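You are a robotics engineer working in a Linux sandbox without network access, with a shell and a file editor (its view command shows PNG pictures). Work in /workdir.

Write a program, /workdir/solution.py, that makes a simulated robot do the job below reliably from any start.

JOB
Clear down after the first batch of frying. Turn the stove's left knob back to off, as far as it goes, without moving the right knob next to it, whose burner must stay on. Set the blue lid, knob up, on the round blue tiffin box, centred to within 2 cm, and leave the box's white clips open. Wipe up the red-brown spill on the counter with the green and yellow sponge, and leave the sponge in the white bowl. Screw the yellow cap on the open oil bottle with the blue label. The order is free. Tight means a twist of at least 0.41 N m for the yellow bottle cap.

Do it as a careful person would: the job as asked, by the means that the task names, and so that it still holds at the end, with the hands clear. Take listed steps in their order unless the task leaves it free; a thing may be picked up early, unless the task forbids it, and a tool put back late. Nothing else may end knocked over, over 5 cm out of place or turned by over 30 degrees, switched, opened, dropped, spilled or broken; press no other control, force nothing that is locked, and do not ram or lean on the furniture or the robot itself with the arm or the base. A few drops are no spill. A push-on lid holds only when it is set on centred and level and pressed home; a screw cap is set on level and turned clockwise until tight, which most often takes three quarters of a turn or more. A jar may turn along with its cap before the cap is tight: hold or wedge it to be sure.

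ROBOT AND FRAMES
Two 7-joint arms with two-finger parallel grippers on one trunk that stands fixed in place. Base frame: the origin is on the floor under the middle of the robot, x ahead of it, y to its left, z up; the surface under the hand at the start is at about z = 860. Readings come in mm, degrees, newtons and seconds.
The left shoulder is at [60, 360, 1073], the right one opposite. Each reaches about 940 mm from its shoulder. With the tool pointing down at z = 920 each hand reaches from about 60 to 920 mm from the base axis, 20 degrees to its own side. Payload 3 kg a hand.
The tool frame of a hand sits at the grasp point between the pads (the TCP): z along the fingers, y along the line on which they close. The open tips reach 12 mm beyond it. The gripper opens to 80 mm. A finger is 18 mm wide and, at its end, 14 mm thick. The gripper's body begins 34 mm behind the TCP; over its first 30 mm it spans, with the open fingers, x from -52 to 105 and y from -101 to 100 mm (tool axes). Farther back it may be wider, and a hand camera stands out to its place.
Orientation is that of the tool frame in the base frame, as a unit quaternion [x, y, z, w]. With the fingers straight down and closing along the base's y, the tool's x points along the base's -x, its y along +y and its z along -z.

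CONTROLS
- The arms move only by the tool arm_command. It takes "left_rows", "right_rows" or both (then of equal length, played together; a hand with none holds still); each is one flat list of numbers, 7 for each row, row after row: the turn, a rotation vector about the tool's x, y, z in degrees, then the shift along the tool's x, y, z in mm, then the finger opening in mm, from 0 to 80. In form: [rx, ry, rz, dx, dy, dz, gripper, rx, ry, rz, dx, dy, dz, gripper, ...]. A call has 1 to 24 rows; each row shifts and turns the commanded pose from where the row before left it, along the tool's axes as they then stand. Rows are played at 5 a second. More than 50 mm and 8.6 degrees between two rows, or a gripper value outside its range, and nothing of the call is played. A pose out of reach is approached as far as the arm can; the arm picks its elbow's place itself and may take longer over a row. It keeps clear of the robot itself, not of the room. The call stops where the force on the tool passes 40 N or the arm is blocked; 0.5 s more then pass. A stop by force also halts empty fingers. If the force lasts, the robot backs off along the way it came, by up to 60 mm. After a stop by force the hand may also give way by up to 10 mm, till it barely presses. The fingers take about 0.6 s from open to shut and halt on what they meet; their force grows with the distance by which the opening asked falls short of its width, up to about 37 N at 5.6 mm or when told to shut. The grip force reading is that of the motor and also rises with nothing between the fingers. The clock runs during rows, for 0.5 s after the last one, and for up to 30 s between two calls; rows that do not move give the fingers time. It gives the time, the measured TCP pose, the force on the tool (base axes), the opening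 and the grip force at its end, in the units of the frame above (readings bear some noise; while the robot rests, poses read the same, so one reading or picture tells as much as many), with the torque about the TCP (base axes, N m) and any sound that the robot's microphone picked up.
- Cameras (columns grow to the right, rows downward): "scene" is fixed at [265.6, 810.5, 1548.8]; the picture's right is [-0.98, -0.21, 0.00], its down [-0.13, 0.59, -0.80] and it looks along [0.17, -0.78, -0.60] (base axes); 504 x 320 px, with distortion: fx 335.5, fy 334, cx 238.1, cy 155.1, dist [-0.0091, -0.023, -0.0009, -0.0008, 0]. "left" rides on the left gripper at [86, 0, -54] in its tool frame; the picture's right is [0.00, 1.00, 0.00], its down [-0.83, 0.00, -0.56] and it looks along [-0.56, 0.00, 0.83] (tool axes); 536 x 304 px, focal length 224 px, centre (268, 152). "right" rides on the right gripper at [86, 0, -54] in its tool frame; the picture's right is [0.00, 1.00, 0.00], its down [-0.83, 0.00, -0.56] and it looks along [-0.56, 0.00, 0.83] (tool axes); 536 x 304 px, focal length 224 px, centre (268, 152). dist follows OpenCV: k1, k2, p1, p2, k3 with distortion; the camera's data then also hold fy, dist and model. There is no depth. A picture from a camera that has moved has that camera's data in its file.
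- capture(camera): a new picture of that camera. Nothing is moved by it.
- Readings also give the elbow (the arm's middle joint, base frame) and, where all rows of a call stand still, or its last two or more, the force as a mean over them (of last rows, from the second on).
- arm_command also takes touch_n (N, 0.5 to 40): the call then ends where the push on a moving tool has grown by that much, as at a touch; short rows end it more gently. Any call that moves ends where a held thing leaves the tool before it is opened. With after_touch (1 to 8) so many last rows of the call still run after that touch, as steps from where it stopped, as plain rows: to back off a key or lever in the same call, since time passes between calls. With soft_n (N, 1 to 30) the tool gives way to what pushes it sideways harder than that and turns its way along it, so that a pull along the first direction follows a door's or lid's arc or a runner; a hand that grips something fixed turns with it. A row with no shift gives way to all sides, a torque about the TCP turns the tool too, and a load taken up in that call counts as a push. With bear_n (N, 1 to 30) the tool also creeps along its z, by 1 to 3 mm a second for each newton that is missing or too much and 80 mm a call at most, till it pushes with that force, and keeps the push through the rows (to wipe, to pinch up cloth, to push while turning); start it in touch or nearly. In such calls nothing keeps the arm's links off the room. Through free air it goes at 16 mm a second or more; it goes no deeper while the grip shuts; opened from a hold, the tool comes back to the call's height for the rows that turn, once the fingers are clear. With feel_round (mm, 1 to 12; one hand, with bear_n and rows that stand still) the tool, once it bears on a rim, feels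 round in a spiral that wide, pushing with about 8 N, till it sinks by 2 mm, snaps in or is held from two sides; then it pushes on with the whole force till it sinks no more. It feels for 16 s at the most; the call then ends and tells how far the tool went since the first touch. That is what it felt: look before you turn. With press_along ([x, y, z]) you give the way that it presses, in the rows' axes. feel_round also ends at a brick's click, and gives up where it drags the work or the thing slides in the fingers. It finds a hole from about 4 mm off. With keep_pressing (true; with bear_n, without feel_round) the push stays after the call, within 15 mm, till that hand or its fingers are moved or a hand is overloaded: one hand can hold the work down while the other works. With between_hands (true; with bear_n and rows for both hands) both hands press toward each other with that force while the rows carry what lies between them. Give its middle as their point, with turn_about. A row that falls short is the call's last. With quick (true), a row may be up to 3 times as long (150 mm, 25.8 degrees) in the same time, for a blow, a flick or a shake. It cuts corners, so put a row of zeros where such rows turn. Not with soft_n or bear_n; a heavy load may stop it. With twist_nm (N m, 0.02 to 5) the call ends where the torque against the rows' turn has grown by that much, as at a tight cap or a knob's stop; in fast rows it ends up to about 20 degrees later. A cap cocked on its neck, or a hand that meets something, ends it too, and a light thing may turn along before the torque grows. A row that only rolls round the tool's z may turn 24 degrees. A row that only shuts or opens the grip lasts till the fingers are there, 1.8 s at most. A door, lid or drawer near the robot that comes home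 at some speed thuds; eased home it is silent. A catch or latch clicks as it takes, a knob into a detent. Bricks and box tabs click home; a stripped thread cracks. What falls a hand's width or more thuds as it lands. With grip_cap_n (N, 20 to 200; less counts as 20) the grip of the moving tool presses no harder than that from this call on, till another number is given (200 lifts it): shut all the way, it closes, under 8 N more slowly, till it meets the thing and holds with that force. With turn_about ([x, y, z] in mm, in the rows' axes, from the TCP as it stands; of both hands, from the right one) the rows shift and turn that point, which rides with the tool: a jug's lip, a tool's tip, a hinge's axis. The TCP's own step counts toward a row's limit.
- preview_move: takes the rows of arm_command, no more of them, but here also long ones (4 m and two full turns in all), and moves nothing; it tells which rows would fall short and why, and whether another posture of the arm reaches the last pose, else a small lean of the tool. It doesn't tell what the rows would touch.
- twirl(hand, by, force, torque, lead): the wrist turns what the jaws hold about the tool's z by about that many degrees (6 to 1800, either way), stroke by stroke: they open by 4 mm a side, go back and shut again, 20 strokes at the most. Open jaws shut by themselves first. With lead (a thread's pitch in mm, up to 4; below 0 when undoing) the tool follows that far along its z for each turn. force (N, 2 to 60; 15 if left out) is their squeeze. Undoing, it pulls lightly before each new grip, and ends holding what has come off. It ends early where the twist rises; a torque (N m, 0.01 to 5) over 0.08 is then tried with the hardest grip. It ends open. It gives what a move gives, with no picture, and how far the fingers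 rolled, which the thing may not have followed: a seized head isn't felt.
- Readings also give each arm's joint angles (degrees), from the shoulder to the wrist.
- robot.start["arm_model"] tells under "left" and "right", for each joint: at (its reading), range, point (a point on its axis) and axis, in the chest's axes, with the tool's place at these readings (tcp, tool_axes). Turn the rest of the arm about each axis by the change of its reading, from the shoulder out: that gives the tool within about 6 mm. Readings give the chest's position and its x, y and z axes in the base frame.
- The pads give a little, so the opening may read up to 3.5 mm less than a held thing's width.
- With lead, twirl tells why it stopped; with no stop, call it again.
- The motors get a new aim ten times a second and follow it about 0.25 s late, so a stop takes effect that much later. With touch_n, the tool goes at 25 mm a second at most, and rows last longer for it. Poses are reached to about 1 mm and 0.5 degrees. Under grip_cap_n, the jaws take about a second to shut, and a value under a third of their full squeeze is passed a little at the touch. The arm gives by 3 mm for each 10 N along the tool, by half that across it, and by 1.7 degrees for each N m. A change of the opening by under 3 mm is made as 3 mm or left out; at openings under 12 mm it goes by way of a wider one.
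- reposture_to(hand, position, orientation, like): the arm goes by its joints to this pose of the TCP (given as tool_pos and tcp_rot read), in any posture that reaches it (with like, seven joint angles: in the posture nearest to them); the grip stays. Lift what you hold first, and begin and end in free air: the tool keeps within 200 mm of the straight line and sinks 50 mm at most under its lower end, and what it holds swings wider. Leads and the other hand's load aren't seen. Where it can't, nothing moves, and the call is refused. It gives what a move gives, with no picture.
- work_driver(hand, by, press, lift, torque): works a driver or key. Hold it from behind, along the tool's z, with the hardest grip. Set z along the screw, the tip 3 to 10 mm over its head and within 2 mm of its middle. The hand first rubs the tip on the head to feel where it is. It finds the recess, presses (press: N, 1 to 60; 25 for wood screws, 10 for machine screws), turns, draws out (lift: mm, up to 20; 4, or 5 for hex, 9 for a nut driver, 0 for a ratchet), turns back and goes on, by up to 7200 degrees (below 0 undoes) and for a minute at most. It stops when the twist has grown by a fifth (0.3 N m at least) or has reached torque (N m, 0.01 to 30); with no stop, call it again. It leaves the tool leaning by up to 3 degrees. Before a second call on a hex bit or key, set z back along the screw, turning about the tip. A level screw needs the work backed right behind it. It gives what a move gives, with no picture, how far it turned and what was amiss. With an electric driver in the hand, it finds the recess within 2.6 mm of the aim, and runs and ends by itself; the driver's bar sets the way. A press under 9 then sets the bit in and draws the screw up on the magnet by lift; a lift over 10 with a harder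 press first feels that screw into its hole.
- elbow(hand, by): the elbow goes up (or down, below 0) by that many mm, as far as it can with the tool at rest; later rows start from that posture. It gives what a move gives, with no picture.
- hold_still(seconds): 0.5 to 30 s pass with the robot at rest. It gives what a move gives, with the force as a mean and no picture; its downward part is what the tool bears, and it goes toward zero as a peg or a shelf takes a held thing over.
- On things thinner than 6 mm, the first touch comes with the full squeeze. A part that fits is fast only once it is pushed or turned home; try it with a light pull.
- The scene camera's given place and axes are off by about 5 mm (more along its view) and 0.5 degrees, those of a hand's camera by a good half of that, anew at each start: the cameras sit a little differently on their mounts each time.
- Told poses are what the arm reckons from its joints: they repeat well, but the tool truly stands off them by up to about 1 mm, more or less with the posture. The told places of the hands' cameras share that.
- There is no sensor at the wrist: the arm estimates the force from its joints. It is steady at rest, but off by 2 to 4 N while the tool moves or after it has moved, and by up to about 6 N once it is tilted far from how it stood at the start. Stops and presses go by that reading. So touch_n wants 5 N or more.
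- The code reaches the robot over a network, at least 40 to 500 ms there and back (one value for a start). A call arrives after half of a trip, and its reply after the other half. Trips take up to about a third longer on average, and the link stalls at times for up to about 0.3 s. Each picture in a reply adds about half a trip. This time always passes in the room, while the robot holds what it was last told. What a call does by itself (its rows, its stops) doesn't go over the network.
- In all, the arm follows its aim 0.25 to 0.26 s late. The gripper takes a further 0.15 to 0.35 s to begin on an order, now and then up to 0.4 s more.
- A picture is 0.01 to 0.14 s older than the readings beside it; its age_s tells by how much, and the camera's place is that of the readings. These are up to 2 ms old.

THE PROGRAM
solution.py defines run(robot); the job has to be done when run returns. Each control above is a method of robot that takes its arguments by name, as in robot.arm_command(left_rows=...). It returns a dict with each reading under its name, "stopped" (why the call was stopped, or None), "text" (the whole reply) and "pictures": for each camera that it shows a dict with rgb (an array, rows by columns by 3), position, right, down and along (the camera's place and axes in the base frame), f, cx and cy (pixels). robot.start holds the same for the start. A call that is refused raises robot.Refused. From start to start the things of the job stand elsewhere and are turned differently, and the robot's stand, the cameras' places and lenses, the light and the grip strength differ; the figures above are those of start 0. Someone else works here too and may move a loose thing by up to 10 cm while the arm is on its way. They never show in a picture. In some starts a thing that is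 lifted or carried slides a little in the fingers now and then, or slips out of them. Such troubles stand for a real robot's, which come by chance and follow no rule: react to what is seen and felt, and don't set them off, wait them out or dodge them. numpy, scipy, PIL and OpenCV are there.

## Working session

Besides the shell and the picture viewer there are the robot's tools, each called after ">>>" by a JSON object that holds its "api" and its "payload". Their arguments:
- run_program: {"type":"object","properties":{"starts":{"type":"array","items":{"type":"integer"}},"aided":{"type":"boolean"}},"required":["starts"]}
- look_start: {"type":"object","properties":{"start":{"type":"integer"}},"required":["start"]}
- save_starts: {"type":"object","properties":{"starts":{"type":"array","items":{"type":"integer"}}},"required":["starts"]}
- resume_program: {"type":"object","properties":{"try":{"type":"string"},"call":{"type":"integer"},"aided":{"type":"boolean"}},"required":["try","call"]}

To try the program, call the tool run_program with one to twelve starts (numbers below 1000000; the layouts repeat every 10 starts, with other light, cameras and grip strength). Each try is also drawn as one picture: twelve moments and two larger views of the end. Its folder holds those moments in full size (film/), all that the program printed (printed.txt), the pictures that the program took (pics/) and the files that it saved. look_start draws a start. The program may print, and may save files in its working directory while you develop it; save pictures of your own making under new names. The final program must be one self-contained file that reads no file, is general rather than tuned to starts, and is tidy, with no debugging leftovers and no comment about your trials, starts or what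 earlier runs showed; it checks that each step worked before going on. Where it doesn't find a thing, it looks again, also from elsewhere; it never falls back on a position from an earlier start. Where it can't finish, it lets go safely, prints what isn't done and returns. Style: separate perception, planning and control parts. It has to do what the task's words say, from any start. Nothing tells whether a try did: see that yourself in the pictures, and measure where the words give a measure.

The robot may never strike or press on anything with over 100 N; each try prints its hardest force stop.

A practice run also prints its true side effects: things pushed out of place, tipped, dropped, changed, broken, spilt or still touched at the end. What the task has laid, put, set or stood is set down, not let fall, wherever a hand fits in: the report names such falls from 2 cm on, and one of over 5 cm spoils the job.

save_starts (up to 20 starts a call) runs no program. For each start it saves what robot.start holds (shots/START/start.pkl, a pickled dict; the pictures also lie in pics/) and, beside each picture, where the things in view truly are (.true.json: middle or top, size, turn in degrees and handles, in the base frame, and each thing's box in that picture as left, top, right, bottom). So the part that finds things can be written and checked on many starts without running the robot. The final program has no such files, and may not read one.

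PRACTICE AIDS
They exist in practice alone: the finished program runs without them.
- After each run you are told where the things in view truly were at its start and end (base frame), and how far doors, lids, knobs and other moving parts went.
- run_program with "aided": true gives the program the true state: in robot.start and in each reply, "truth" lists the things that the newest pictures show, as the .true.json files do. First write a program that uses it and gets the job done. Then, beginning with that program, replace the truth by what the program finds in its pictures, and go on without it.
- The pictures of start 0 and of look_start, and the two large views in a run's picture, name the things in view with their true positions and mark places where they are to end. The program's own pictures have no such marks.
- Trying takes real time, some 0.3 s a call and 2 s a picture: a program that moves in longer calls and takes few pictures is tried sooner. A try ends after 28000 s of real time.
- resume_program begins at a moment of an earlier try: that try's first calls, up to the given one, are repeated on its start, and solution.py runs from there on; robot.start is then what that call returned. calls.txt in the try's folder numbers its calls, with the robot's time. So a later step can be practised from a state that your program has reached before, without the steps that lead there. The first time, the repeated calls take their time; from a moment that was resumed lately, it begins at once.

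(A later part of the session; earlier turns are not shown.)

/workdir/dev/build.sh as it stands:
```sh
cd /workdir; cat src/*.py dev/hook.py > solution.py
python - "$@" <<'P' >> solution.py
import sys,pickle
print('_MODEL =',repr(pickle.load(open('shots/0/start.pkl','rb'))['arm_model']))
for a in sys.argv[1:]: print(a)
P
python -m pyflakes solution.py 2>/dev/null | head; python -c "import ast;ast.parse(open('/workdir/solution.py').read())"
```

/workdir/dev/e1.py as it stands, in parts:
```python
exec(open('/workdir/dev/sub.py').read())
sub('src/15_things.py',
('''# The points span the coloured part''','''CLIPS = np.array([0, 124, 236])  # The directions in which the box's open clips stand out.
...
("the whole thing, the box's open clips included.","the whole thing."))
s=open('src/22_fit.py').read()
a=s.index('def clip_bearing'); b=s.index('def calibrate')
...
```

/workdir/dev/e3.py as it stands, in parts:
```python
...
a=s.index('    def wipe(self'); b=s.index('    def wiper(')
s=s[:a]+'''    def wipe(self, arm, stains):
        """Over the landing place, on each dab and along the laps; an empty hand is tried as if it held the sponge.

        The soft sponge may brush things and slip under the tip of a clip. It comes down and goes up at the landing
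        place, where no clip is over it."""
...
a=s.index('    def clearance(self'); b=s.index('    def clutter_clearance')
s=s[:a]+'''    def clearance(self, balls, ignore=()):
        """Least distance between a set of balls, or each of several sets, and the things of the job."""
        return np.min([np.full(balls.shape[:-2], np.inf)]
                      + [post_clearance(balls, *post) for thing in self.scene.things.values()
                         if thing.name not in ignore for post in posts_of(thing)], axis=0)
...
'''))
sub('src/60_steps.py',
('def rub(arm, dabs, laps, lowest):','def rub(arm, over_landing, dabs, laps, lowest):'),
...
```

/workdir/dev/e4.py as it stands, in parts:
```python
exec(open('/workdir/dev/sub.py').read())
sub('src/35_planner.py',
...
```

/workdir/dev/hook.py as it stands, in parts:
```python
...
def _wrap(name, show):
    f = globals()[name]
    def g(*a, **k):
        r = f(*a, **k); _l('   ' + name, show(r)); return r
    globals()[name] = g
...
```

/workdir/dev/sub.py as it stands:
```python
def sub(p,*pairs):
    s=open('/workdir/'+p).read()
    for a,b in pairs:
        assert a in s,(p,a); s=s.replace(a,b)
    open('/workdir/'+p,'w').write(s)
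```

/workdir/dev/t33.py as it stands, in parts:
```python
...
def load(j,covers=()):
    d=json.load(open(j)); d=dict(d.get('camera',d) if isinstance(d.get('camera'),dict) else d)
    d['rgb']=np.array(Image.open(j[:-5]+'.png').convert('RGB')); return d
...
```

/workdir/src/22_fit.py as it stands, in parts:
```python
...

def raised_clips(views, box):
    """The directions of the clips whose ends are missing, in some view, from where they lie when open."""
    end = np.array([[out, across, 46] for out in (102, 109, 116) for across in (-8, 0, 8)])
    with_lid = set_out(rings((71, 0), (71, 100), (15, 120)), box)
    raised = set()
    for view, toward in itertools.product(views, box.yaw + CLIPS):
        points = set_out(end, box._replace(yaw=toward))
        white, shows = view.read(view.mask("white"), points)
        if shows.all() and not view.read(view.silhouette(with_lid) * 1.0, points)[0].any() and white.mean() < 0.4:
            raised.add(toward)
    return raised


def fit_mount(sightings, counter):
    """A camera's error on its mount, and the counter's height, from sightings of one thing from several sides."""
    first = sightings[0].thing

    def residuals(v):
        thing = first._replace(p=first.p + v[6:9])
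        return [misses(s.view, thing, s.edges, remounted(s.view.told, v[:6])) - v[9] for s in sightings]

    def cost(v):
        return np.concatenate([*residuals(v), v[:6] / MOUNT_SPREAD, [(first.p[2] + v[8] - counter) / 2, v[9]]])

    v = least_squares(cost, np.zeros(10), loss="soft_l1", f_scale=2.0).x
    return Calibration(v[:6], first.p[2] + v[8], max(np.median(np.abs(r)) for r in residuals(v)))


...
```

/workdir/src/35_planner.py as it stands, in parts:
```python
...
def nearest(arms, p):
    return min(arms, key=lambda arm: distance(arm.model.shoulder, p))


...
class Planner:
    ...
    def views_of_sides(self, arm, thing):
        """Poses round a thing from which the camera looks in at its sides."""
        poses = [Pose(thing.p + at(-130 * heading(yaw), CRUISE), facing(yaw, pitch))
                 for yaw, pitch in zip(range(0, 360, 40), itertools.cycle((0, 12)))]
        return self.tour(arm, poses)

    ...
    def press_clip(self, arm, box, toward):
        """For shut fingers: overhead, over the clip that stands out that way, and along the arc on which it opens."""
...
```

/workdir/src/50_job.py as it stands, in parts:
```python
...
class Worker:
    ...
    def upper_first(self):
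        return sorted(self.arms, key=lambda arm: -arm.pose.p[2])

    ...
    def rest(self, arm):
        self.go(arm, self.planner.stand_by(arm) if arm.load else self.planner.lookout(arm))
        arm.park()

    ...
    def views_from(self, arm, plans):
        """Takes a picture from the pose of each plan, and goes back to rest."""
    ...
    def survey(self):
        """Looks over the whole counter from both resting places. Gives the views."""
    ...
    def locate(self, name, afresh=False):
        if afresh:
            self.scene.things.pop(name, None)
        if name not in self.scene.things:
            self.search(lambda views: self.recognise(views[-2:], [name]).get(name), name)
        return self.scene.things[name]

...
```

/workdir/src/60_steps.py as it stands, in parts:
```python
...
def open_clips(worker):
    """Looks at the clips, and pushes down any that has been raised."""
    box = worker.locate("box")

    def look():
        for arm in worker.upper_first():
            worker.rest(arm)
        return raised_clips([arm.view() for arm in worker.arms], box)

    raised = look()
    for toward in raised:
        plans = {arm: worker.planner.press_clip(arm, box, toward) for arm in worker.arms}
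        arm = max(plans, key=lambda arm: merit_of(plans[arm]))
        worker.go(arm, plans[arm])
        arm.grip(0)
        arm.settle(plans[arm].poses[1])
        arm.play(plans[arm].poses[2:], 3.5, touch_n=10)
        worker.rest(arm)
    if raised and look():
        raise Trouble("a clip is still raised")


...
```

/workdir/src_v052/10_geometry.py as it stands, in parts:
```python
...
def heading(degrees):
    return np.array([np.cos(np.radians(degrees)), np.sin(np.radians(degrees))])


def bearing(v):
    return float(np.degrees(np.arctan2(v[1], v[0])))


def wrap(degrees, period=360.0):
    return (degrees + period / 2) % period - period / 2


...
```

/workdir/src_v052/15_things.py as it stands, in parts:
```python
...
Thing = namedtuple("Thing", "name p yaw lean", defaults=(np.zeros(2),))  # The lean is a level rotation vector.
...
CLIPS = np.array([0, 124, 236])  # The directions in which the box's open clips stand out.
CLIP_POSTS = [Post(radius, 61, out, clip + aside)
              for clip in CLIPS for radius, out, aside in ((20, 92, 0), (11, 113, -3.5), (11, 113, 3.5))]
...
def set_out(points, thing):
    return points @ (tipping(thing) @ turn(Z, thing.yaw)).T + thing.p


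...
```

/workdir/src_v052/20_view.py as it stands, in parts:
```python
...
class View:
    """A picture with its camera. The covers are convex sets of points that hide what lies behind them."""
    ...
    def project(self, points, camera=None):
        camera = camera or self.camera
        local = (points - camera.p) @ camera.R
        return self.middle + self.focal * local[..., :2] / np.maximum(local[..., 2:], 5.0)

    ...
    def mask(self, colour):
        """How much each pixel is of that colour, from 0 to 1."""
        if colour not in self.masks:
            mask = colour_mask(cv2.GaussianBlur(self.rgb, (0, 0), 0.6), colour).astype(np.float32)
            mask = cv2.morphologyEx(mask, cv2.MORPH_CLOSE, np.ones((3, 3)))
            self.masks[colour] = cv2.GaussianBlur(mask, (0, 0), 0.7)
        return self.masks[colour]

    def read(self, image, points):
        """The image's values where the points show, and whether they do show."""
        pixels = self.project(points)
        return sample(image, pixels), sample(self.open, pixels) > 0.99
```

```bash
cd /workdir && ls runs/060_start607 runs/060_start607/pics | head -60; tail -25 runs/060_start607/log.txt | cut -c1-220; ls dev; cat dev/t31.py; ls -t dev/*.py | head -5
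```

```text
runs/060_start607:
calls.txt
film
film.png
log.txt
pics
printed.txt
shots.pkl
solution.py

runs/060_start607/pics:
223_left.json
223_left.png
224_right.json
224_right.png
226_left.json
226_left.png
228_left.json
228_left.png
230_left.json
230_left.png
232_left.json
232_left.png
234_left.json
234_left.png
237_left.json
237_left.png
239_left.json
239_left.png
241_left.json
241_left.png
245_left.json
245_left.png
247_left.json
247_left.png
249_left.json
249_left.png
251_left.json
251_left.png
261_left.json
261_left.png
262_right.json
262_right.png
264_left.json
264_left.png
266_left.json
266_left.png
268_left.json
268_left.png
270_left.json
270_left.png
272_left.json
272_left.png
274_left.json
274_left.png
276_left.json
276_left.png
278_left.json
278_left.png
282_left.json
69 shot 28 right
70 shot 29 left
   check_load True [5.0, -0.0, 32.5] -> [5.8, 0.0, 33.3] 
71 t535 arm_c l n7  [600.6, 271.3, 988.4] gap 28.5 38.2 F [-1.0, -1.0, -1.0] q [5, 2, 3, 132, -2, 36, 11] 
72 t536 arm_c l n1  [599.7, 271.9, 988.8] gap 28.5 38.4 F [0.0, -2.0, -1.0] q [5, 1, 3, 132, -2, 36, 11] 
73 t539 arm_c l n16 {'touch_n': 6.0} [599.2, 271.5, 976.8] gap 28.5 37.8 F [-0.0, 0.0, 1.0] q [5, 2, 3, 133, -2, 34, 11] stopped in row 11 (left hand): the force on the tool changed by as much as was asked; the commanded
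74 t540 arm_c l n1 {'grip_cap_n': 200.0} [598.8, 272.0, 976.8] gap 60.4 0.0 F [0.0, -1.0, 0.0] q [5, 2, 3, 132, -3, 34, 12] 
75 t542 arm_c l n5  [588.7, 271.7, 1035.5] gap 60.4 0.1 F [0.0, -0.0, -1.0] q [5, -4, 4, 131, -2, 43, 11] 
76 t543 arm_c l n2  [588.8, 271.5, 1086.1] gap 60.4 0.0 F [1.0, -1.0, -0.0] q [5, -7, 4, 127, -1, 50, 10] 
77 shot 30 left
   note lid [600.7, 271.6, 941.0] 0  
===== leave the box's clips open after call 77 mounts [[0.0, 0.0, 0.0, 0.0, 0.0, 0.0], [0.0, 0.0, 0.0, 0.0, 0.0, 0.0]] counter 860.0
   go right merit 28 [370.0, -310.0, 1290.0] yaw 0 tilt 12 [7, -32, 0, 115, 1, 108, 8]
   go left merit 28 [370.0, 310.0, 1290.0] yaw 0 tilt 12 [7, -32, 0, 115, 1, 108, 8]
78 t544 arm_c l n1  [588.9, 271.8, 1124.5] gap 60.4 0.0 F [-0.0, -0.0, -1.0] q [5, -9, 3, 123, -1, 56, 10] 
79 t546 repos l n0  [369.8, 310.0, 1290.3] gap 60.4 0.0 F [0.0, -1.0, 0.0] q [7, -33, 0, 116, 1, 108, 8] 
80 shot 31 left
81 shot 32 right
   raised_clips set()
82 t548 arm_c l n1 {'grip_cap_n': 200.0} [370.0, 309.9, 1290.2] gap 80.2 0.1 F [-0.0, -1.0, 0.0] q [7, -32, 0, 116, 1, 108, 8] 
   go left merit 28 [370.0, 310.0, 1290.0] yaw 0 tilt 12 [7, -32, 0, 115, 1, 108, 8]
83 t549 arm_c r n1 {'grip_cap_n': 200.0} [369.9, -310.2, 1289.3] gap 79.8 0.1 F [1.0, -0.0, 0.0] q [7, -32, 0, 116, 2, 108, 7] 
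   go right merit 28 [370.0, -310.0, 1290.0] yaw 0 tilt 12 [7, -32, 0, 115, 1, 108, 8]
   go left merit 28 [370.0, 310.0, 1290.0] yaw 0 tilt 12 [7, -32, 0, 115, 1, 108, 8]
   go right merit 28 [370.0, -310.0, 1290.0] yaw 0 tilt 12 [7, -32, 0, 115, 1, 108, 8]
a.png
b.png
base.py
build.sh
cal1.py
cal2.py
cal3.py
cal4.py
cal_017.pkl
cal_018_start1.pkl
cols.py
ctl0.py
data.py
e1.py
e2.py
e3.py
e4.py
end0.png
end1.png
exp.sh
exp_block.py
exp_knob.py
exp_pose.py
exp_wipe.py
f2.py
fake.py
geo.py
hands.png
hold_explore.py
hook.py
k2.py
k3.py
k3_0.pk
k3_100.pk
kin.py
knob_opt.py
lg.sh
lib.py
lint.py
m.py
m10.py
m2.py
m3.py
m4.py
m5.py
m6.py
m7.py
m8.py
m9.py
mk.sh
mock.py
mont.py
mounts.pk
o1.txt
o2.txt
rooms.pk
rs.py
scenes0.png
scenes1.png
stains.pk
sub.py
summ.py
t1.py
t10.py
t11.py
t12.py
t13.py
t14.py
t15.py
t16.py
t17.py
t18.py
t19.py
t2.py
t20.py
t21.py
t22.py
t23.py
t24.py
t25.py
t26.py
t3.py
t30.py
t31.py
t32.py
t33.py
t34.py
t35.py
t36.py
t4.py
t5.py
t6.py
t7.py
t8.py
t9.py
topview.py
wipetest.sh
import sys,glob,json,numpy as np,cv2
from PIL import Image
sys.path.insert(0,'/workdir'); import solution_052 as S
runs=[r for a in sys.argv[1:] for r in sorted(glob.glob(f'/workdir/runs/{a}*'))]; tiles=[]
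for r in runs:
    vs=[]
    for j in sorted(glob.glob(r+'/pics/*_left.json')):
        d=json.load(open(j)); d=d.get('camera',d) if isinstance(d.get('camera'),dict) else d
        vs.append((j,d))
    rest=[(j,d) for j,d in vs if abs(d['position'][2]-1360)<60 and abs(d['position'][1]-310)<25 and d['position'][0]<340]
    j,d=rest[-1]
    d=dict(d); d['rgb']=np.array(Image.open(j[:-5]+'.png').convert('RGB'))
    v=S.View(d,np.zeros(6))
    ch=S.Chart((220,-200),(700,340),2.1); px=v.project(ch.points(860.)).astype(np.float32)
    im=cv2.remap(v.rgb,px[...,0],px[...,1],cv2.INTER_LINEAR)[::-1,::-1]
    t=np.ascontiguousarray(np.clip(255*(im/255.)**0.7,0,255).astype(np.uint8)); cv2.putText(t,r[-3:],(4,16),0,0.6,(255,255,0),2); tiles.append(t)
while len(tiles)%6: tiles.append(tiles[0]*0)
Image.fromarray(np.vstack([np.hstack(tiles[i:i+6]) for i in range(0,len(tiles),6)])).save('/workdir/dev/a.png')
dev/hook.py
dev/t36.py
dev/t35.py
dev/t34.py
dev/t33.py
```

```bash
cd /workdir && cat dev/t36.py; cat dev/t35.py; L=$(ls runs/060_start607/pics/*_left.png | tail -1); R=$(ls runs/060_start607/pics/*_right.png | tail -1); L2=$(ls runs/059_start607/pics/*_left.png | tail -1); echo $L $R; python - <<P
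from PIL import Image
ims=[Image.open(f).convert('RGB').resize((1072,608),Image.LANCZOS) for f in ("$L","$R")]
o=Image.new('RGB',(1072,1216)); o.paste(ims[0],(0,0)); o.paste(ims[1],(0,608)); o.save('dev/a.png')
P
```

```text
import sys,pickle,numpy as np
sys.path.insert(0,'/workdir'); sys.path.insert(0,'/workdir/dev'); import solution as S
from t33 import view
res=pickle.load(open('/workdir/dev/stains.pk','rb'))
end = np.array([[out, across, 46] for out in (102, 109, 116) for across in (-8, 0, 8)])
for k,o in res.items():
    ds,th=o['end']; vs=[view(d) for d in ds]; box=th['box']; lid=S.Thing('lid',box.p+81*S.Z,0)
    body = np.vstack([S.set_out(S.SHAPES["box"].points, box), S.bulk(lid)]); s=''
    for t in box.yaw+S.CLIPS:
        s+=' | %4.0f'%S.wrap(t)
        for v in vs:
            p=S.set_out(end,box._replace(yaw=t)); w,sh=v.read(v.mask('white'),p)
            s+=' %.2f'%w.mean() if sh.all() and not v.read(v.silhouette(body)*1.,p)[0].any() else '  -- '
    print(k,s,S.raised_clips(vs,box,lid) or '')
import sys,pickle,numpy as np,cv2
from PIL import Image
sys.path.insert(0,'/workdir'); sys.path.insert(0,'/workdir/dev'); import solution as S
from t33 import view
res=pickle.load(open('/workdir/dev/stains.pk','rb')); tiles=[]
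for a in sys.argv[1:]:
    k,key=a.split(':'); o=res[k]; ds,th=o[key]; vs=[view(d,33,True) if key=='hand' else view(d) for d in ds]
    st=S.find_stains(vs,o['spill'],860.,list(th.values()))
    for v in vs:
        ch=S.Chart(o['spill']-150,o['spill']+149.5,1.2); px=v.project(ch.points(860.)).astype(np.float32)
        im=cv2.remap(v.rgb,px[...,0],px[...,1],cv2.INTER_LINEAR); im=np.clip(255*(im/255.)**0.7,0,255).astype(np.uint8)
        m=np.zeros(im.shape[:2],np.uint8); ij=((st-ch.low)/1.2).round().astype(int).clip(0,249); m[ij[:,0],ij[:,1]]=1
        m=cv2.dilate(m,np.ones((9,9))); im[(m-cv2.erode(m,np.ones((3,3))))>0]=(0,255,0)
        t=np.ascontiguousarray(im[::-1,::-1]); cv2.putText(t,a+' '+''.join(n[:3]+' ' for n in th),(4,12),0,0.35,(255,255,0),1); tiles.append(t)
while len(tiles)%6: tiles.append(tiles[0]*0)
Image.fromarray(np.vstack([np.hstack(tiles[i:i+6]) for i in range(0,len(tiles),6)])).save('/workdir/dev/a.png')
runs/060_start607/pics/306_left.png runs/060_start607/pics/307_right.png
```

View /workdir/dev/a.png

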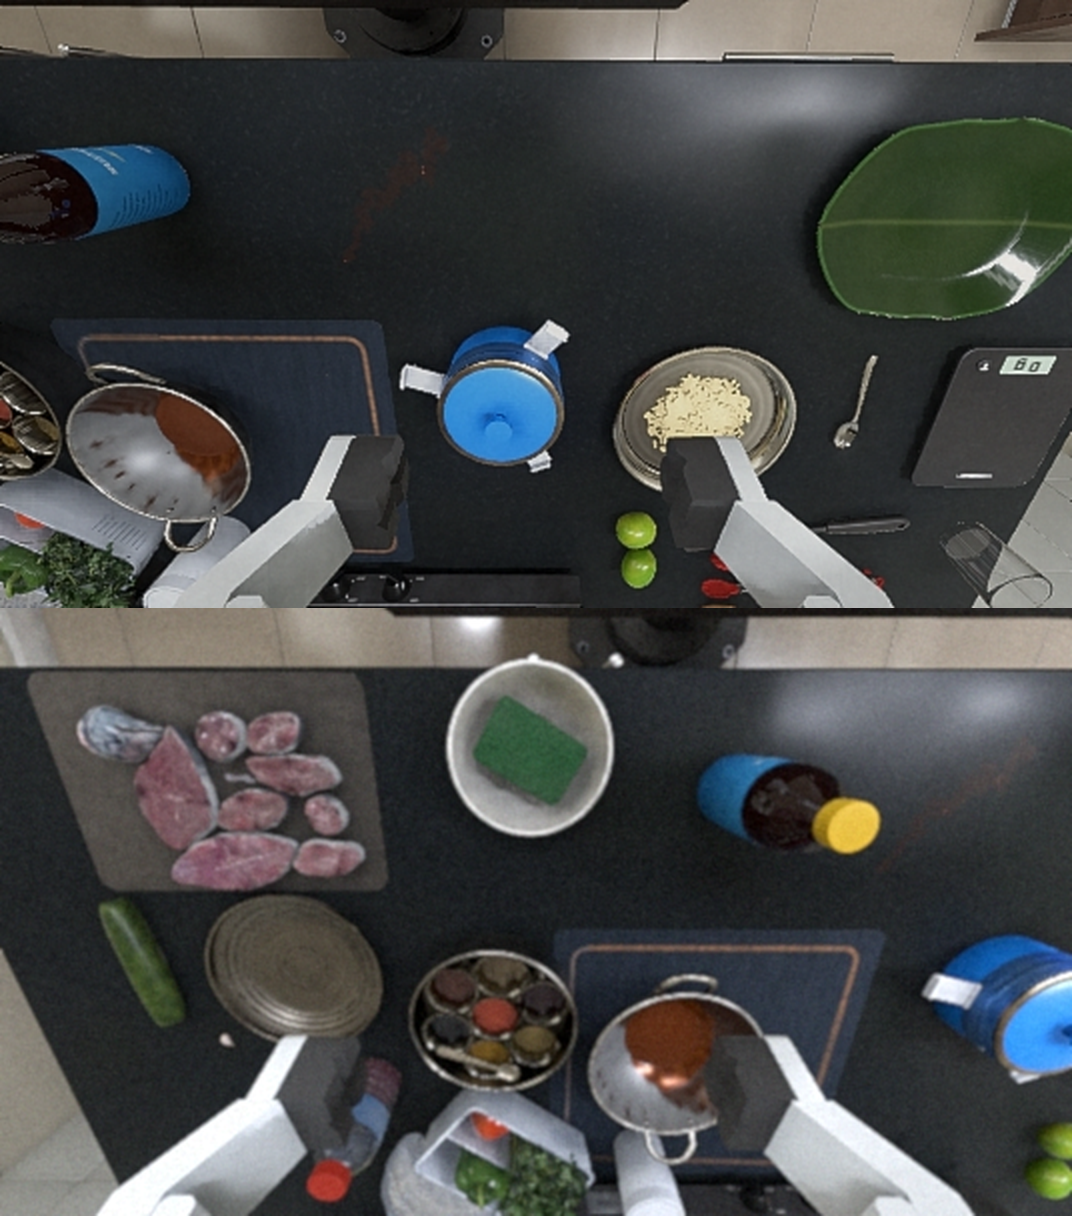

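```bash
cd /workdir && cp -r src src_v060 && python - <<'P'
exec(open('/workdir/dev/sub.py').read())
s=open('src/22_fit.py').read()
a=s.index('def raised_clips('); b=s.index('def fit_mount(')
new='''def clip_whiteness(views, box, toward):
    """For each of the slants: how white the views from its side are where the clip that stands out that way would be."""
    plates = np.array([[(CLIP_HINGE[0] + along * out, across, CLIP_HINGE[1] + along * up)
                        for along in (26, 35, 44) for across in (-8, 0, 8)] for out, up in map(heading, CLIP_SLANTS)])
    points = set_out(plates, box._replace(yaw=toward))
    white, shown = np.zeros((2, len(CLIP_SLANTS)))
    for view in views:
        if (view.camera.p - box.p)[:2] @ heading(toward) > 0:
            level, shows = view.read(view.mask("white"), points)
            white += (level * shows).sum(1)
            shown += shows.sum(1)
    return white / (shown + 1)


def raised_clips(views, box):
    """The directions of the clips that show standing up rather than lying open."""
    whiteness = {toward: clip_whiteness(views, box, toward) for toward in box.yaw + CLIPS}
    return [toward for toward, white in whiteness.items()
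            if white[CLIP_SLANTS > 0].max() > white[CLIP_SLANTS < 0].max() + 0.1]


'''
open('src/22_fit.py','w').write(s[:a]+new+s[b:])
sub('src/15_things.py',('''CLIP_POSTS = [''','''CLIP_HINGE = (73.0, 52.0)        # Out and up from the box's foot.
CLIP_SLANTS = np.arange(-13, 90, 6)  # Of a clip over the level, from wide open to shut.
CLIP_POSTS = ['''))
sub('src/60_steps.py',('''    box = worker.locate("box")

    def look():
        for arm in worker.upper_first():
            worker.rest(arm)
        return raised_clips([arm.view() for arm in worker.arms], box)

    raised = look()
    for toward in raised:
        plans = {arm: worker.planner.press_clip(arm, box, toward) for arm in worker.arms}
''','''    def look():
        views, arm = worker.survey(), nearest(worker.arms, worker.locate("box").p)
        views += worker.views_from(arm, planner.views_of_sides(arm, scene.things["box"]))
        return raised_clips(views, scene.things["box"])

    scene, planner = worker.scene, worker.planner
    raised = look()
    for toward in raised:
        plans = {arm: planner.press_clip(arm, scene.things["box"], toward) for arm in worker.arms}
'''))
P
cat >> dev/hook.py <<'P'
_wrap('clip_whiteness', lambda r: ' '.join('%2.0f' % (99 * v) for v in r))
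P
bash dev/build.sh '_ONLY=[6,7]' 'Planner.draw_out = lambda s, a: np.zeros(3)'
```

```text
(no output)
```

>>> {"api": "resume_program", "payload": {"try": "056_start607", "call": 186}}

```text
start 607: the program ran to its end; ended at 561 s after 91 calls; force stops 0; side effects: none; picture: runs/061_start607/film.png
truly, at the start (base frame, mm): left stove knob middle [934.0, 105.0, 906.0], turned to 90.0 degrees (shut 0.0, open 170.0); tiffin lid middle [385.0, 274.0, 879.0], turned 87.0 degrees; blue tiffin box middle [599.0, 272.0, 903.0], turned 19.0 degrees; sponge middle [311.0, 110.0, 876.0]; blue oil bottle middle [358.0, -104.0, 961.0], turned -94.0 degrees; right stove knob middle [934.0, 15.0, 906.0], turned to 90.0 degrees (shut 0.0, open 170.0); back tiffin clip middle [515.0, 326.0, 906.0], turned to 100.0 degrees (shut 0.0, open 100.0); front tiffin clip middle [580.0, 174.0, 906.0], turned to 100.0 degrees (shut 0.0, open 100.0); kadai pan middle [674.0, -140.0, 908.0], turned -90.0 degrees; side tiffin clip middle [691.0, 311.0, 906.0], turned to 100.0 degrees (shut 0.0, open 100.0); salt jar lid middle [879.0, -156.0, 967.0], turned -90.0 degrees; mustard cup middle [602.0, -301.0, 885.0], turned -90.0 degrees; coriander cup middle [663.0, -311.0, 885.0], turned -90.0 degrees; spice spoon middle [687.0, -381.0, 907.0], turned -110.0 degrees; cumin cup middle [562.0, -350.0, 885.0], turned -90.0 degrees; chilli cup middle [624.0, -359.0, 885.0], turned -90.0 degrees
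truly, at the end (base frame, mm): left stove knob middle [934.0, 105.0, 906.0], turned to -0.0 degrees (shut 0.0, open 170.0); tiffin lid middle [605.0, 269.0, 960.0], turned 88.0 degrees; blue tiffin box middle [602.0, 270.0, 903.0], turned 19.0 degrees; sponge middle [318.0, -315.0, 900.0]; mixing bowl top [318.0, -315.0, 868.0], turned -141.0 degrees; blue oil bottle middle [358.0, -100.0, 961.0], turned -105.0 degrees; right stove knob middle [934.0, 15.0, 906.0], turned to 90.0 degrees (shut 0.0, open 170.0); yellow bottle cap middle [358.0, -100.0, 1057.0], turned -103.0 degrees; cereal bowl middle [318.0, -315.0, 894.0], turned -141.0 degrees; back tiffin clip middle [519.0, 325.0, 906.0], turned to 100.0 degrees (shut 0.0, open 100.0)
truly, parts that move: left stove knob turns from 0 (shut) to 170 (open) degrees: 90 at the start, -0 to 90 on the way, -0 at the end; right stove knob turns from 0 (shut) to 170 (open) degrees: 90 at the start, 90 to 90 on the way, 90 at the end; back tiffin clip turns from 0 (shut) to 100 (open) degrees: 100 at the start, 40.8 to 100 on the way, 100 at the end; front tiffin clip turns from 0 (shut) to 100 (open) degrees: 100 at the start, 100 to 100 on the way, 100 at the end; side tiffin clip turns from 0 (shut) to 100 (open) degrees: 100 at the start, 100 to 100 on the way, 100 at the end; second counter unit drawer slides from 0 (shut) to 475 (open) mm: 0 at the start, 0 to 0 on the way, 0 at the end
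Done: set the lid on the box.
Done: leave the box's clips open.
calls 91 cpu 32
```

```bash
cd /workdir && sed -n '/===== leave the box/,$p' runs/061_start607/log.txt | grep -v "shot\|   go " | cut -c1-200
```

```text
===== leave the box's clips open after call 43 mounts [[0.0, 0.0, 0.0, 0.0, 0.0, 0.0], [0.0, 0.0, 0.0, 0.0, 0.0, 0.0]] counter 860.0
44 t485 arm_c l n2  [589.9, 265.6, 1124.6] gap 59.7 0.0 F [-1.0, -1.0, -0.0] q [10, -7, 1, 121, -7, 58, -135] 
45 t489 repos l n0  [370.2, 309.8, 1290.4] gap 59.7 0.0 F [-1.0, -1.0, -1.0] q [7, -32, 0, 115, 1, 108, 8] 
   note box [597.8, 269.7, 860.0] 260  
   note lid [602.0, 270.5, 941.0] 0  
   note bottle [358.7, -99.7, 860.0] 0  
   note sponge [319.3, -314.4, 860.0] 60  
48 t496 repos l n0  [575.2, 141.5, 1124.7] gap 59.7 0.1 F [-0.0, -0.0, 0.0] q [18, 0, 4, 110, 0, 69, 103] 
50 t498 repos l n0  [498.2, 186.1, 1125.5] gap 59.7 0.1 F [-2.0, -0.0, 1.0] q [25, -18, 0, 131, -12, 61, 70] 
52 t500 repos l n0  [468.1, 269.3, 1125.3] gap 59.7 0.0 F [0.0, -2.0, -1.0] q [12, -24, 0, 135, 0, 69, 12] 
54 t502 repos l n0  [498.2, 353.9, 1124.9] gap 59.7 0.0 F [-0.0, -1.0, -0.0] q [1, -21, 0, 132, 0, 68, -39] 
56 t505 repos l n0  [575.8, 398.1, 1125.0] gap 59.7 0.1 F [1.0, -0.0, -1.0] q [-5, -7, -2, 119, 12, 68, -92] 
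58 t506 repos l n0  [663.0, 382.5, 1125.0] gap 59.7 0.0 F [0.0, -1.0, -0.0] q [-2, 8, 0, 100, 0, 71, -122] 
60 t508 repos l n0  [720.3, 313.8, 1125.4] gap 59.7 0.1 F [-1.0, -1.0, -1.0] q [3, 28, -1, 68, 5, 93, -157] 
62 t510 repos l n0  [720.2, 225.4, 1125.2] gap 59.7 0.0 F [-0.0, -0.0, 2.0] q [9, 21, 2, 80, 0, 77, -188] 
64 t516 repos l n0  [369.9, 310.4, 1290.2] gap 59.7 0.0 F [-0.0, -1.0, 0.0] q [6, -32, 0, 115, 1, 108, 8] 
   clip_whiteness 82 86 90 87 76 69 62 58 53 45 40 31 26 25 19  8  5  6
   clip_whiteness 95 96 96 95 87 77 70 64 57 52 50 48 45 31 22  7  1  6
   clip_whiteness 14 14 13 15 17 18 19 24 29 40 48 52 52 43 32 19 14 13
   raised_clips [np.float64(496.0)]
65 t518 repos l n0  [534.5, 330.6, 1125.6] gap 59.7 0.1 F [-1.0, -0.0, -1.0] q [4, -14, 0, 126, 0, 68, -40] 
66 t520 arm_c l n1 {'grip_cap_n': 200.0} [534.3, 330.7, 1125.6] gap 0.0 29.4 F [-1.0, -0.0, -0.0] q [4, -14, 0, 126, 0, 68, -40] 
67 t522 arm_c l n7  [535.0, 330.6, 985.2] gap 0.0 29.8 F [-0.0, -0.0, 1.0] q [4, -5, 0, 138, 0, 46, -40] 
68 t527 arm_c l n22 {'touch_n': 10} [521.2, 343.6, 923.8] gap 0.0 29.6 F [-3.0, 2.0, 9.0] q [3, 0, -1, 144, 0, 36, -41] 
69 t528 arm_c l n6  [521.7, 343.5, 1122.6] gap 0.0 29.7 F [-0.0, -0.0, -2.0] q [3, -16, -1, 129, 0, 67, -41] 
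70 t530 repos l n0  [370.0, 310.2, 1290.0] gap 0.0 29.6 F [-1.0, -1.0, -1.0] q [7, -32, 0, 116, 1, 108, 8] 
   note box [601.5, 276.5, 860.0] 25  
   note lid [606.1, 267.3, 941.0] 0  
   note bottle [358.5, -100.0, 860.0] 0  
   note sponge [319.3, -314.4, 860.0] 60  
73 t538 repos l n0  [579.0, 148.6, 1124.9] gap 0.0 29.6 F [0.0, -0.0, 0.0] q [19, 0, 2, 110, 0, 69, 102] 
75 t540 repos l n0  [502.1, 192.5, 1125.0] gap 0.0 29.6 F [-0.0, -2.0, 0.0] q [24, -18, 0, 131, -12, 61, 69] 
77 t542 repos l n0  [471.5, 276.5, 1124.8] gap 0.0 29.2 F [0.0, -1.0, -0.0] q [11, -24, 0, 136, 0, 68, 11] 
79 t544 repos l n0  [502.5, 360.0, 1125.5] gap 0.0 29.5 F [-1.0, -1.0, -0.0] q [0, -20, 0, 132, 0, 68, -39] 
81 t546 repos l n0  [579.2, 404.5, 1125.2] gap 0.0 29.3 F [1.0, -0.0, -0.0] q [-5, -6, -3, 118, 12, 68, -93] 
83 t548 repos l n0  [666.1, 388.8, 1125.3] gap 0.0 29.0 F [0.0, -0.0, 0.0] q [-2, 8, 0, 99, 0, 72, -122] 
85 t550 repos l n0  [724.0, 320.7, 1125.0] gap 0.0 29.9 F [0.0, -0.0, -1.0] q [0, 29, 1, 67, 3, 94, -157] 
87 t552 repos l n0  [724.1, 232.0, 1124.8] gap 0.0 29.2 F [-0.0, -0.0, -0.0] q [10, 22, 0, 80, 0, 77, -188] 
89 t558 repos l n0  [369.5, 309.5, 1290.0] gap 0.0 29.5 F [-2.0, -1.0, 0.0] q [7, -32, 0, 116, 2, 108, 7] 
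   clip_whiteness 56 56 62 68 69 66 64 61 58 52 47 46 43 41 31 22 10  4
   clip_whiteness 76 76 77 81 79 71 66 59 55 50 46 43 41 40 36 22 10  3
   clip_whiteness 95 97 94 86 79 70 63 55 51 42 32 29 20  7  5  7 16 25
   raised_clips []
90 t559 arm_c l n1 {'grip_cap_n': 200.0} [369.7, 309.4, 1290.1] gap 60.4 0.1 F [-1.0, -1.0, 0.0] q [7, -32, 0, 116, 2, 108, 7] 
91 t561 arm_c r n1 {'grip_cap_n': 200.0} [370.0, -310.0, 1289.3] gap 79.8 0.1 F [1.0, -1.0, 0.0] q [7, -32, 0, 116, 2, 108, 7] 
```

```bash
cd /workdir && python - <<'P'
exec(open('/workdir/dev/sub.py').read())
s=open('src/22_fit.py').read()
a=s.index('def clip_whiteness('); b=s.index('def fit_mount(')
new='''def clip_whiteness(views, box, towards):
    """How white the views from that side are where a clip would be, for each direction (rows) and slant (columns)."""
    plates = np.array([[[(CLIP_HINGE[0] + slack + along * out, across, CLIP_HINGE[1] + along * up)
                         for along in (24, 34, 44) for across in (-8, 0, 8)]
                        for slack in range(-6, 7, 3)] for out, up in map(heading, CLIP_SLANTS)])
    points = np.array([set_out(plates, box._replace(yaw=toward)) for toward in towards])
    white, shown = np.zeros((2, *points.shape[:3]))
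    for view in views:
        if (view.camera.p - box.p)[:2] @ heading(towards.mean()) > 0:
            level, shows = view.read(view.mask("white"), points)
            white += (level * shows).sum(-1)
            shown += shows.sum(-1)
    return (white / (shown + 1)).max(-1)


def raised_clips(views, box):
    """The directions of the clips that show standing up rather than lying open."""
    raised = []
    for towards in box.yaw + CLIPS[:, None] + np.arange(-14, 15, 2):
        white = clip_whiteness(views, box, towards)
        if white[:, CLIP_SLANTS > 0].max() > white[:, CLIP_SLANTS < 0].max() + 0.1:
            raised.append(towards[white.max(1).argmax()])
    return raised


'''
open('src/22_fit.py','w').write(s[:a]+new+s[b:])
P
sed -i "s/^_wrap('clip_whiteness'.*/_wrap('clip_whiteness', lambda r: ' '.join('%2.0f' % (99 * v) for v in r.max(0)))/" dev/hook.py
cat src/*.py > /tmp/sol_new.py
cat > dev/t37.py <<'P'
import sys,pickle,numpy as np
sys.path.insert(0,'/tmp'); import sol_new as S
sh=pickle.load(open('/workdir/runs/061_start607/shots.pkl','rb'))
def view(s):
    v=S.View(s['pic'],s['mount']); v.open=s['open'].astype(np.float32); return v
for lo,hi,box in ((46,63,S.Thing('box',np.array([597.8,269.7,860]),260)),(71,88,S.Thing('box',np.array([601.5,276.5,860]),25))):
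    vs=[view(s) for s in sh if lo<=s['n']<=hi]
    print(len(vs),S.raised_clips(vs,box))
    for t in box.yaw+S.CLIPS[:,None]+np.arange(-14,15,2):
        w=S.clip_whiteness(vs,box,t); print(' '.join('%2.0f'%(99*v) for v in w.max(0)), t[w.max(1).argmax()]%360)
P
python dev/t37.py
```

```text
10 [np.int64(506)]
97 97 97 95 90 83 77 73 69 66 63 57 49 45 44 41 32 36 260
96 96 96 95 88 83 74 68 62 57 54 50 47 44 42 33 28 36 24
34 32 31 34 44 53 60 83 92 92 91 90 90 87 71 50 34 53 146
10 []
96 96 96 95 89 80 74 68 63 57 52 49 47 45 42 38 35 26 19
97 97 97 95 88 82 73 67 60 55 51 49 48 46 45 44 32 22 151
97 97 97 95 90 84 79 72 69 64 54 47 45 43 31 29 34 36 259
```

```bash
cd /workdir && python - <<'P'
exec(open('/workdir/dev/sub.py').read())
sub('src/22_fit.py',("if white[:, CLIP_SLANTS > 0].max() > white[:, CLIP_SLANTS < 0].max() + 0.1:","if white[:, CLIP_SLANTS > 5].max() > white[:, CLIP_SLANTS < -5].max() + 0.08:"))
P
bash dev/build.sh '_ONLY=[6,7]' 'Planner.draw_out = lambda s, a: np.zeros(3)' '_pc, _cnt = Planner.press_clip, [0]' 'def _pc2(s, *a):
    p = _pc(s, *a); _cnt[0] += 1
    return p._replace(poses=p.poses[:-1]) if p and _cnt[0] <= 2 else p' 'Planner.press_clip = _pc2'
```

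```text
(no output)
```

>>> {"api": "resume_program", "payload": {"try": "056_start607", "call": 186}}

```text
start 607: the program ran to its end; ended at 762 s after 220 calls; force stops 0; side effects: none; picture: runs/062_start607/film.png
truly, at the start (base frame, mm): left stove knob middle [934.0, 105.0, 906.0], turned to 90.0 degrees (shut 0.0, open 170.0); tiffin lid middle [385.0, 274.0, 879.0], turned 87.0 degrees; blue tiffin box middle [599.0, 272.0, 903.0], turned 19.0 degrees; sponge middle [311.0, 110.0, 876.0]; blue oil bottle middle [358.0, -104.0, 961.0], turned -94.0 degrees; right stove knob middle [934.0, 15.0, 906.0], turned to 90.0 degrees (shut 0.0, open 170.0); back tiffin clip middle [515.0, 326.0, 906.0], turned to 100.0 degrees (shut 0.0, open 100.0); front tiffin clip middle [580.0, 174.0, 906.0], turned to 100.0 degrees (shut 0.0, open 100.0); kadai pan middle [674.0, -140.0, 908.0], turned -90.0 degrees; side tiffin clip middle [691.0, 311.0, 906.0], turned to 100.0 degrees (shut 0.0, open 100.0); salt jar lid middle [879.0, -156.0, 967.0], turned -90.0 degrees; mustard cup middle [602.0, -301.0, 885.0], turned -90.0 degrees; coriander cup middle [663.0, -311.0, 885.0], turned -90.0 degrees; spice spoon middle [687.0, -381.0, 907.0], turned -110.0 degrees; cumin cup middle [562.0, -350.0, 885.0], turned -90.0 degrees; chilli cup middle [624.0, -359.0, 885.0], turned -90.0 degrees
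truly, at the end (base frame, mm): left stove knob middle [934.0, 105.0, 906.0], turned to -0.0 degrees (shut 0.0, open 170.0); tiffin lid middle [589.0, 278.0, 960.0], turned 93.0 degrees; blue tiffin box middle [588.0, 278.0, 903.0], turned 19.0 degrees; sponge middle [318.0, -315.0, 900.0]; mixing bowl top [318.0, -315.0, 868.0], turned -141.0 degrees; blue oil bottle middle [358.0, -100.0, 961.0], turned -105.0 degrees; right stove knob middle [934.0, 15.0, 906.0], turned to 90.0 degrees (shut 0.0, open 170.0); yellow bottle cap middle [358.0, -100.0, 1057.0], turned -103.0 degrees; cereal bowl middle [318.0, -315.0, 894.0], turned -141.0 degrees; back tiffin clip middle [504.0, 332.0, 908.0], turned to 94.3 degrees (shut 0.0, open 100.0)
truly, parts that move: left stove knob turns from 0 (shut) to 170 (open) degrees: 90 at the start, -0 to 90 on the way, -0 at the end; right stove knob turns from 0 (shut) to 170 (open) degrees: 90 at the start, 90 to 90 on the way, 90 at the end; back tiffin clip turns from 0 (shut) to 100 (open) degrees: 100 at the start, 52.5 to 100 on the way, 94.3 at the end; front tiffin clip turns from 0 (shut) to 100 (open) degrees: 100 at the start, 100 to 100 on the way, 100 at the end; side tiffin clip turns from 0 (shut) to 100 (open) degrees: 100 at the start, 100 to 100 on the way, 100 at the end; second counter unit drawer slides from 0 (shut) to 475 (open) mm: 0 at the start, 0 to 0 on the way, 0 at the end
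Trying to set the lid on the box: the lid slipped out of the left hand.
Done: set the lid on the box.
Trying to leave the box's clips open: a clip is still raised.
Trying to leave the box's clips open: a clip is still raised.
Done: leave the box's clips open.
calls 220 cpu 66
```

```bash
cd /workdir && sed -n '/===== leave the box/,$p' runs/062_start607/log.txt | grep  "clip\|touch_n\|TROUB\|TRAVEL" | cut -c1-200
```

```text
===== leave the box's clips open after call 80 mounts [[0.0, 0.0, 0.0, 0.0, 0.0, 0.0], [0.0, 0.0, 0.0, 0.0, 0.0, 0.0]] counter 860.0
   clip_whiteness 97 97 97 94 90 83 77 73 69 66 63 55 48 45 43 38 34 37
   clip_whiteness 96 96 96 95 89 81 73 66 62 58 53 50 47 44 40 35 25 35
   clip_whiteness 44 43 49 54 62 78 95 97 97 97 97 96 91 72 61 50 35 50
   raised_clips [np.float64(506.0)]
105 t588 arm_c l n15 {'touch_n': 10} [509.9, 330.5, 944.1] gap 0.0 29.3 F [-0.0, -2.0, -0.0] q [5, -4, -1, 145, 0, 39, -30] 
   clip_whiteness 96 96 96 96 89 80 74 67 62 57 53 50 47 45 43 39 30 32
   clip_whiteness 64 71 79 93 97 97 97 95 91 80 74 67 60 54 51 48 37 32
   clip_whiteness 97 97 97 95 89 83 77 72 69 65 57 48 45 44 38 30 34 36
   raised_clips [np.float64(149.0)]
TROUBLE a clip is still raised
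===== leave the box's clips open after call 128 mounts [[0.0, 0.0, 0.0, 0.0, 0.0, 0.0], [0.0, 0.0, 0.0, 0.0, 0.0, 0.0]] counter 860.0
   clip_whiteness 96 96 96 96 89 81 73 66 63 57 52 51 47 45 40 36 26 34
   clip_whiteness 74 83 92 97 97 97 97 95 90 80 74 65 57 53 51 44 29 49
   clip_whiteness 97 97 97 95 91 84 78 73 70 66 63 55 47 44 43 38 33 37
   raised_clips [np.float64(146.0)]
151 t659 arm_c l n22 {'touch_n': 10} [509.9, 330.7, 921.4] gap 0.0 27.9 F [0.0, -1.0, 1.0] q [5, -2, -1, 146, 0, 35, -30] 
   clip_whiteness 96 96 96 95 88 82 75 67 62 57 52 50 47 45 41 37 29 28
   clip_whiteness 45 51 58 62 70 90 97 97 97 96 93 87 78 66 59 53 43 31
   clip_whiteness 97 97 97 95 91 84 77 74 69 65 58 48 45 44 36 33 38 39
   raised_clips [np.float64(150.0)]
TROUBLE a clip is still raised
===== leave the box's clips open after call 174 mounts [[0.0, 0.0, 0.0, 0.0, 0.0, 0.0], [0.0, 0.0, 0.0, 0.0, 0.0, 0.0]] counter 860.0
   clip_whiteness 96 96 96 96 89 82 74 67 62 57 53 50 47 45 40 34 31 35
   clip_whiteness 50 55 62 74 91 97 97 97 97 97 94 84 72 62 55 50 33 52
   clip_whiteness 97 97 97 95 91 84 78 73 69 66 64 55 48 45 44 40 30 33
   raised_clips [np.float64(146.0)]
197 t729 arm_c l n22 {'touch_n': 10} [499.0, 334.8, 921.7] gap 0.0 30.1 F [1.0, -2.0, 0.0] q [4, -3, 0, 148, 0, 35, -30] 
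   clip_whiteness 96 96 96 96 88 80 72 67 61 56 53 51 48 45 42 38 29 27
   clip_whiteness 95 97 97 97 95 88 80 72 66 58 54 51 49 47 45 44 37 32
   clip_whiteness 97 97 97 94 91 84 78 74 70 66 58 49 46 45 38 30 34 36
   raised_clips []
```

```bash
cd /workdir && sed -n '/===== leave the box/,$p' runs/062_start607/log.txt | grep -A2 -B1 "note box\|touch_n" | grep "note box\|note lid\|arm_c" | cut -c1-170; cat runs/062_start607/calls.txt | sed -n '333,340p' | cut -c1-200; python - <<'P'
import pickle,sys,numpy as np,cv2
from PIL import Image
sys.path.insert(0,'/tmp'); import sol_new as S
sh=pickle.load(open('/workdir/runs/062_start607/shots.pkl','rb'))
tiles=[]
for lo,hi in ((83,101),(108,126),(131,148),(154,172),(200,218)):
    row=[]
    for s in sh:
        if lo<=s['n']<=hi and s['cam']=='left':
            v=S.View(s['pic'],s['mount']); c=np.array([515,326,915.]); d=v.camera.p-np.array([599,272,0])
            a=S.wrap(S.bearing(d)-147)
            if abs(a)<125 and v.camera.p[2]<1250:
                px=v.project(c).round().astype(int); im=np.pad(v.rgb,((60,60),(60,60),(0,0)))[px[1]+20:px[1]+100,px[0]+20:px[0]+100]
                row.append(cv2.resize(im,(200,200),interpolation=cv2.INTER_CUBIC))
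    row=(row+[np.zeros((200,200,3),np.uint8)]*6)[:6]; tiles.append(np.hstack(row))
Image.fromarray(np.vstack(tiles)).save('/workdir/dev/a.png')
P
```

```text
   note box [597.7, 271.5, 860.0] 260  
   note lid [601.5, 270.4, 941.0] 0  
104 t584 arm_c l n7  [524.8, 320.7, 985.1] gap 0.0 29.2 F [-1.0, -1.0, -0.0] q [5, -7, 0, 140, 0, 46, -29] 
105 t588 arm_c l n15 {'touch_n': 10} [509.9, 330.5, 944.1] gap 0.0 29.3 F [-0.0, -2.0, -0.0] q [5, -4, -1, 145, 0, 39, -30] 
106 t590 arm_c l n5  [509.8, 330.9, 1125.8] gap 0.0 29.1 F [-0.0, -1.0, -0.0] q [4, -19, -1, 130, 0, 68, -30] 
   note box [597.7, 277.4, 860.0] 23  
   note lid [601.3, 269.9, 941.0] 0  
   note box [597.6, 271.2, 860.0] 22  
   note lid [601.3, 270.3, 941.0] 0  
150 t654 arm_c l n7  [524.3, 320.3, 984.9] gap 0.0 27.2 F [-1.0, 0.0, 0.0] q [5, -7, 0, 140, 0, 46, -29] 
151 t659 arm_c l n22 {'touch_n': 10} [509.9, 330.7, 921.4] gap 0.0 27.9 F [0.0, -1.0, 1.0] q [5, -2, -1, 146, 0, 35, -30] 
152 t660 arm_c l n6  [509.3, 330.5, 1124.8] gap 0.0 27.5 F [-2.0, -0.0, -1.0] q [5, -19, -1, 130, 0, 68, -30] 
   note box [587.8, 282.8, 860.0] 22  
   note lid [591.3, 275.4, 941.0] 0  
   note box [587.5, 275.9, 860.0] 22  
   note lid [591.1, 275.6, 941.0] 0  
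196 t724 arm_c l n7  [514.4, 324.8, 984.3] gap 0.0 28.7 F [-1.0, -2.0, -1.0] q [4, -8, 0, 142, 0, 46, -29] 
197 t729 arm_c l n22 {'touch_n': 10} [499.0, 334.8, 921.7] gap 0.0 30.1 F [1.0, -2.0, 0.0] q [4, -3, 0, 148, 0, 35, -30] 
198 t731 arm_c l n6  [498.6, 334.7, 1125.9] gap 0.0 29.5 F [-0.0, -0.0, -1.0] q [4, -21, 0, 132, 0, 68, -30] 
   note box [586.4, 283.5, 860.0] 25  
   note lid [590.7, 275.8, 941.0] 0  
333 648.0 s reposture_to
334 650.0 s reposture_to
335 651.6 s arm_command
336 653.6 s arm_command
337 658.7 s arm_command
338 660.5 s arm_command
339 662.2 s reposture_to
340 662.4 s capture
```

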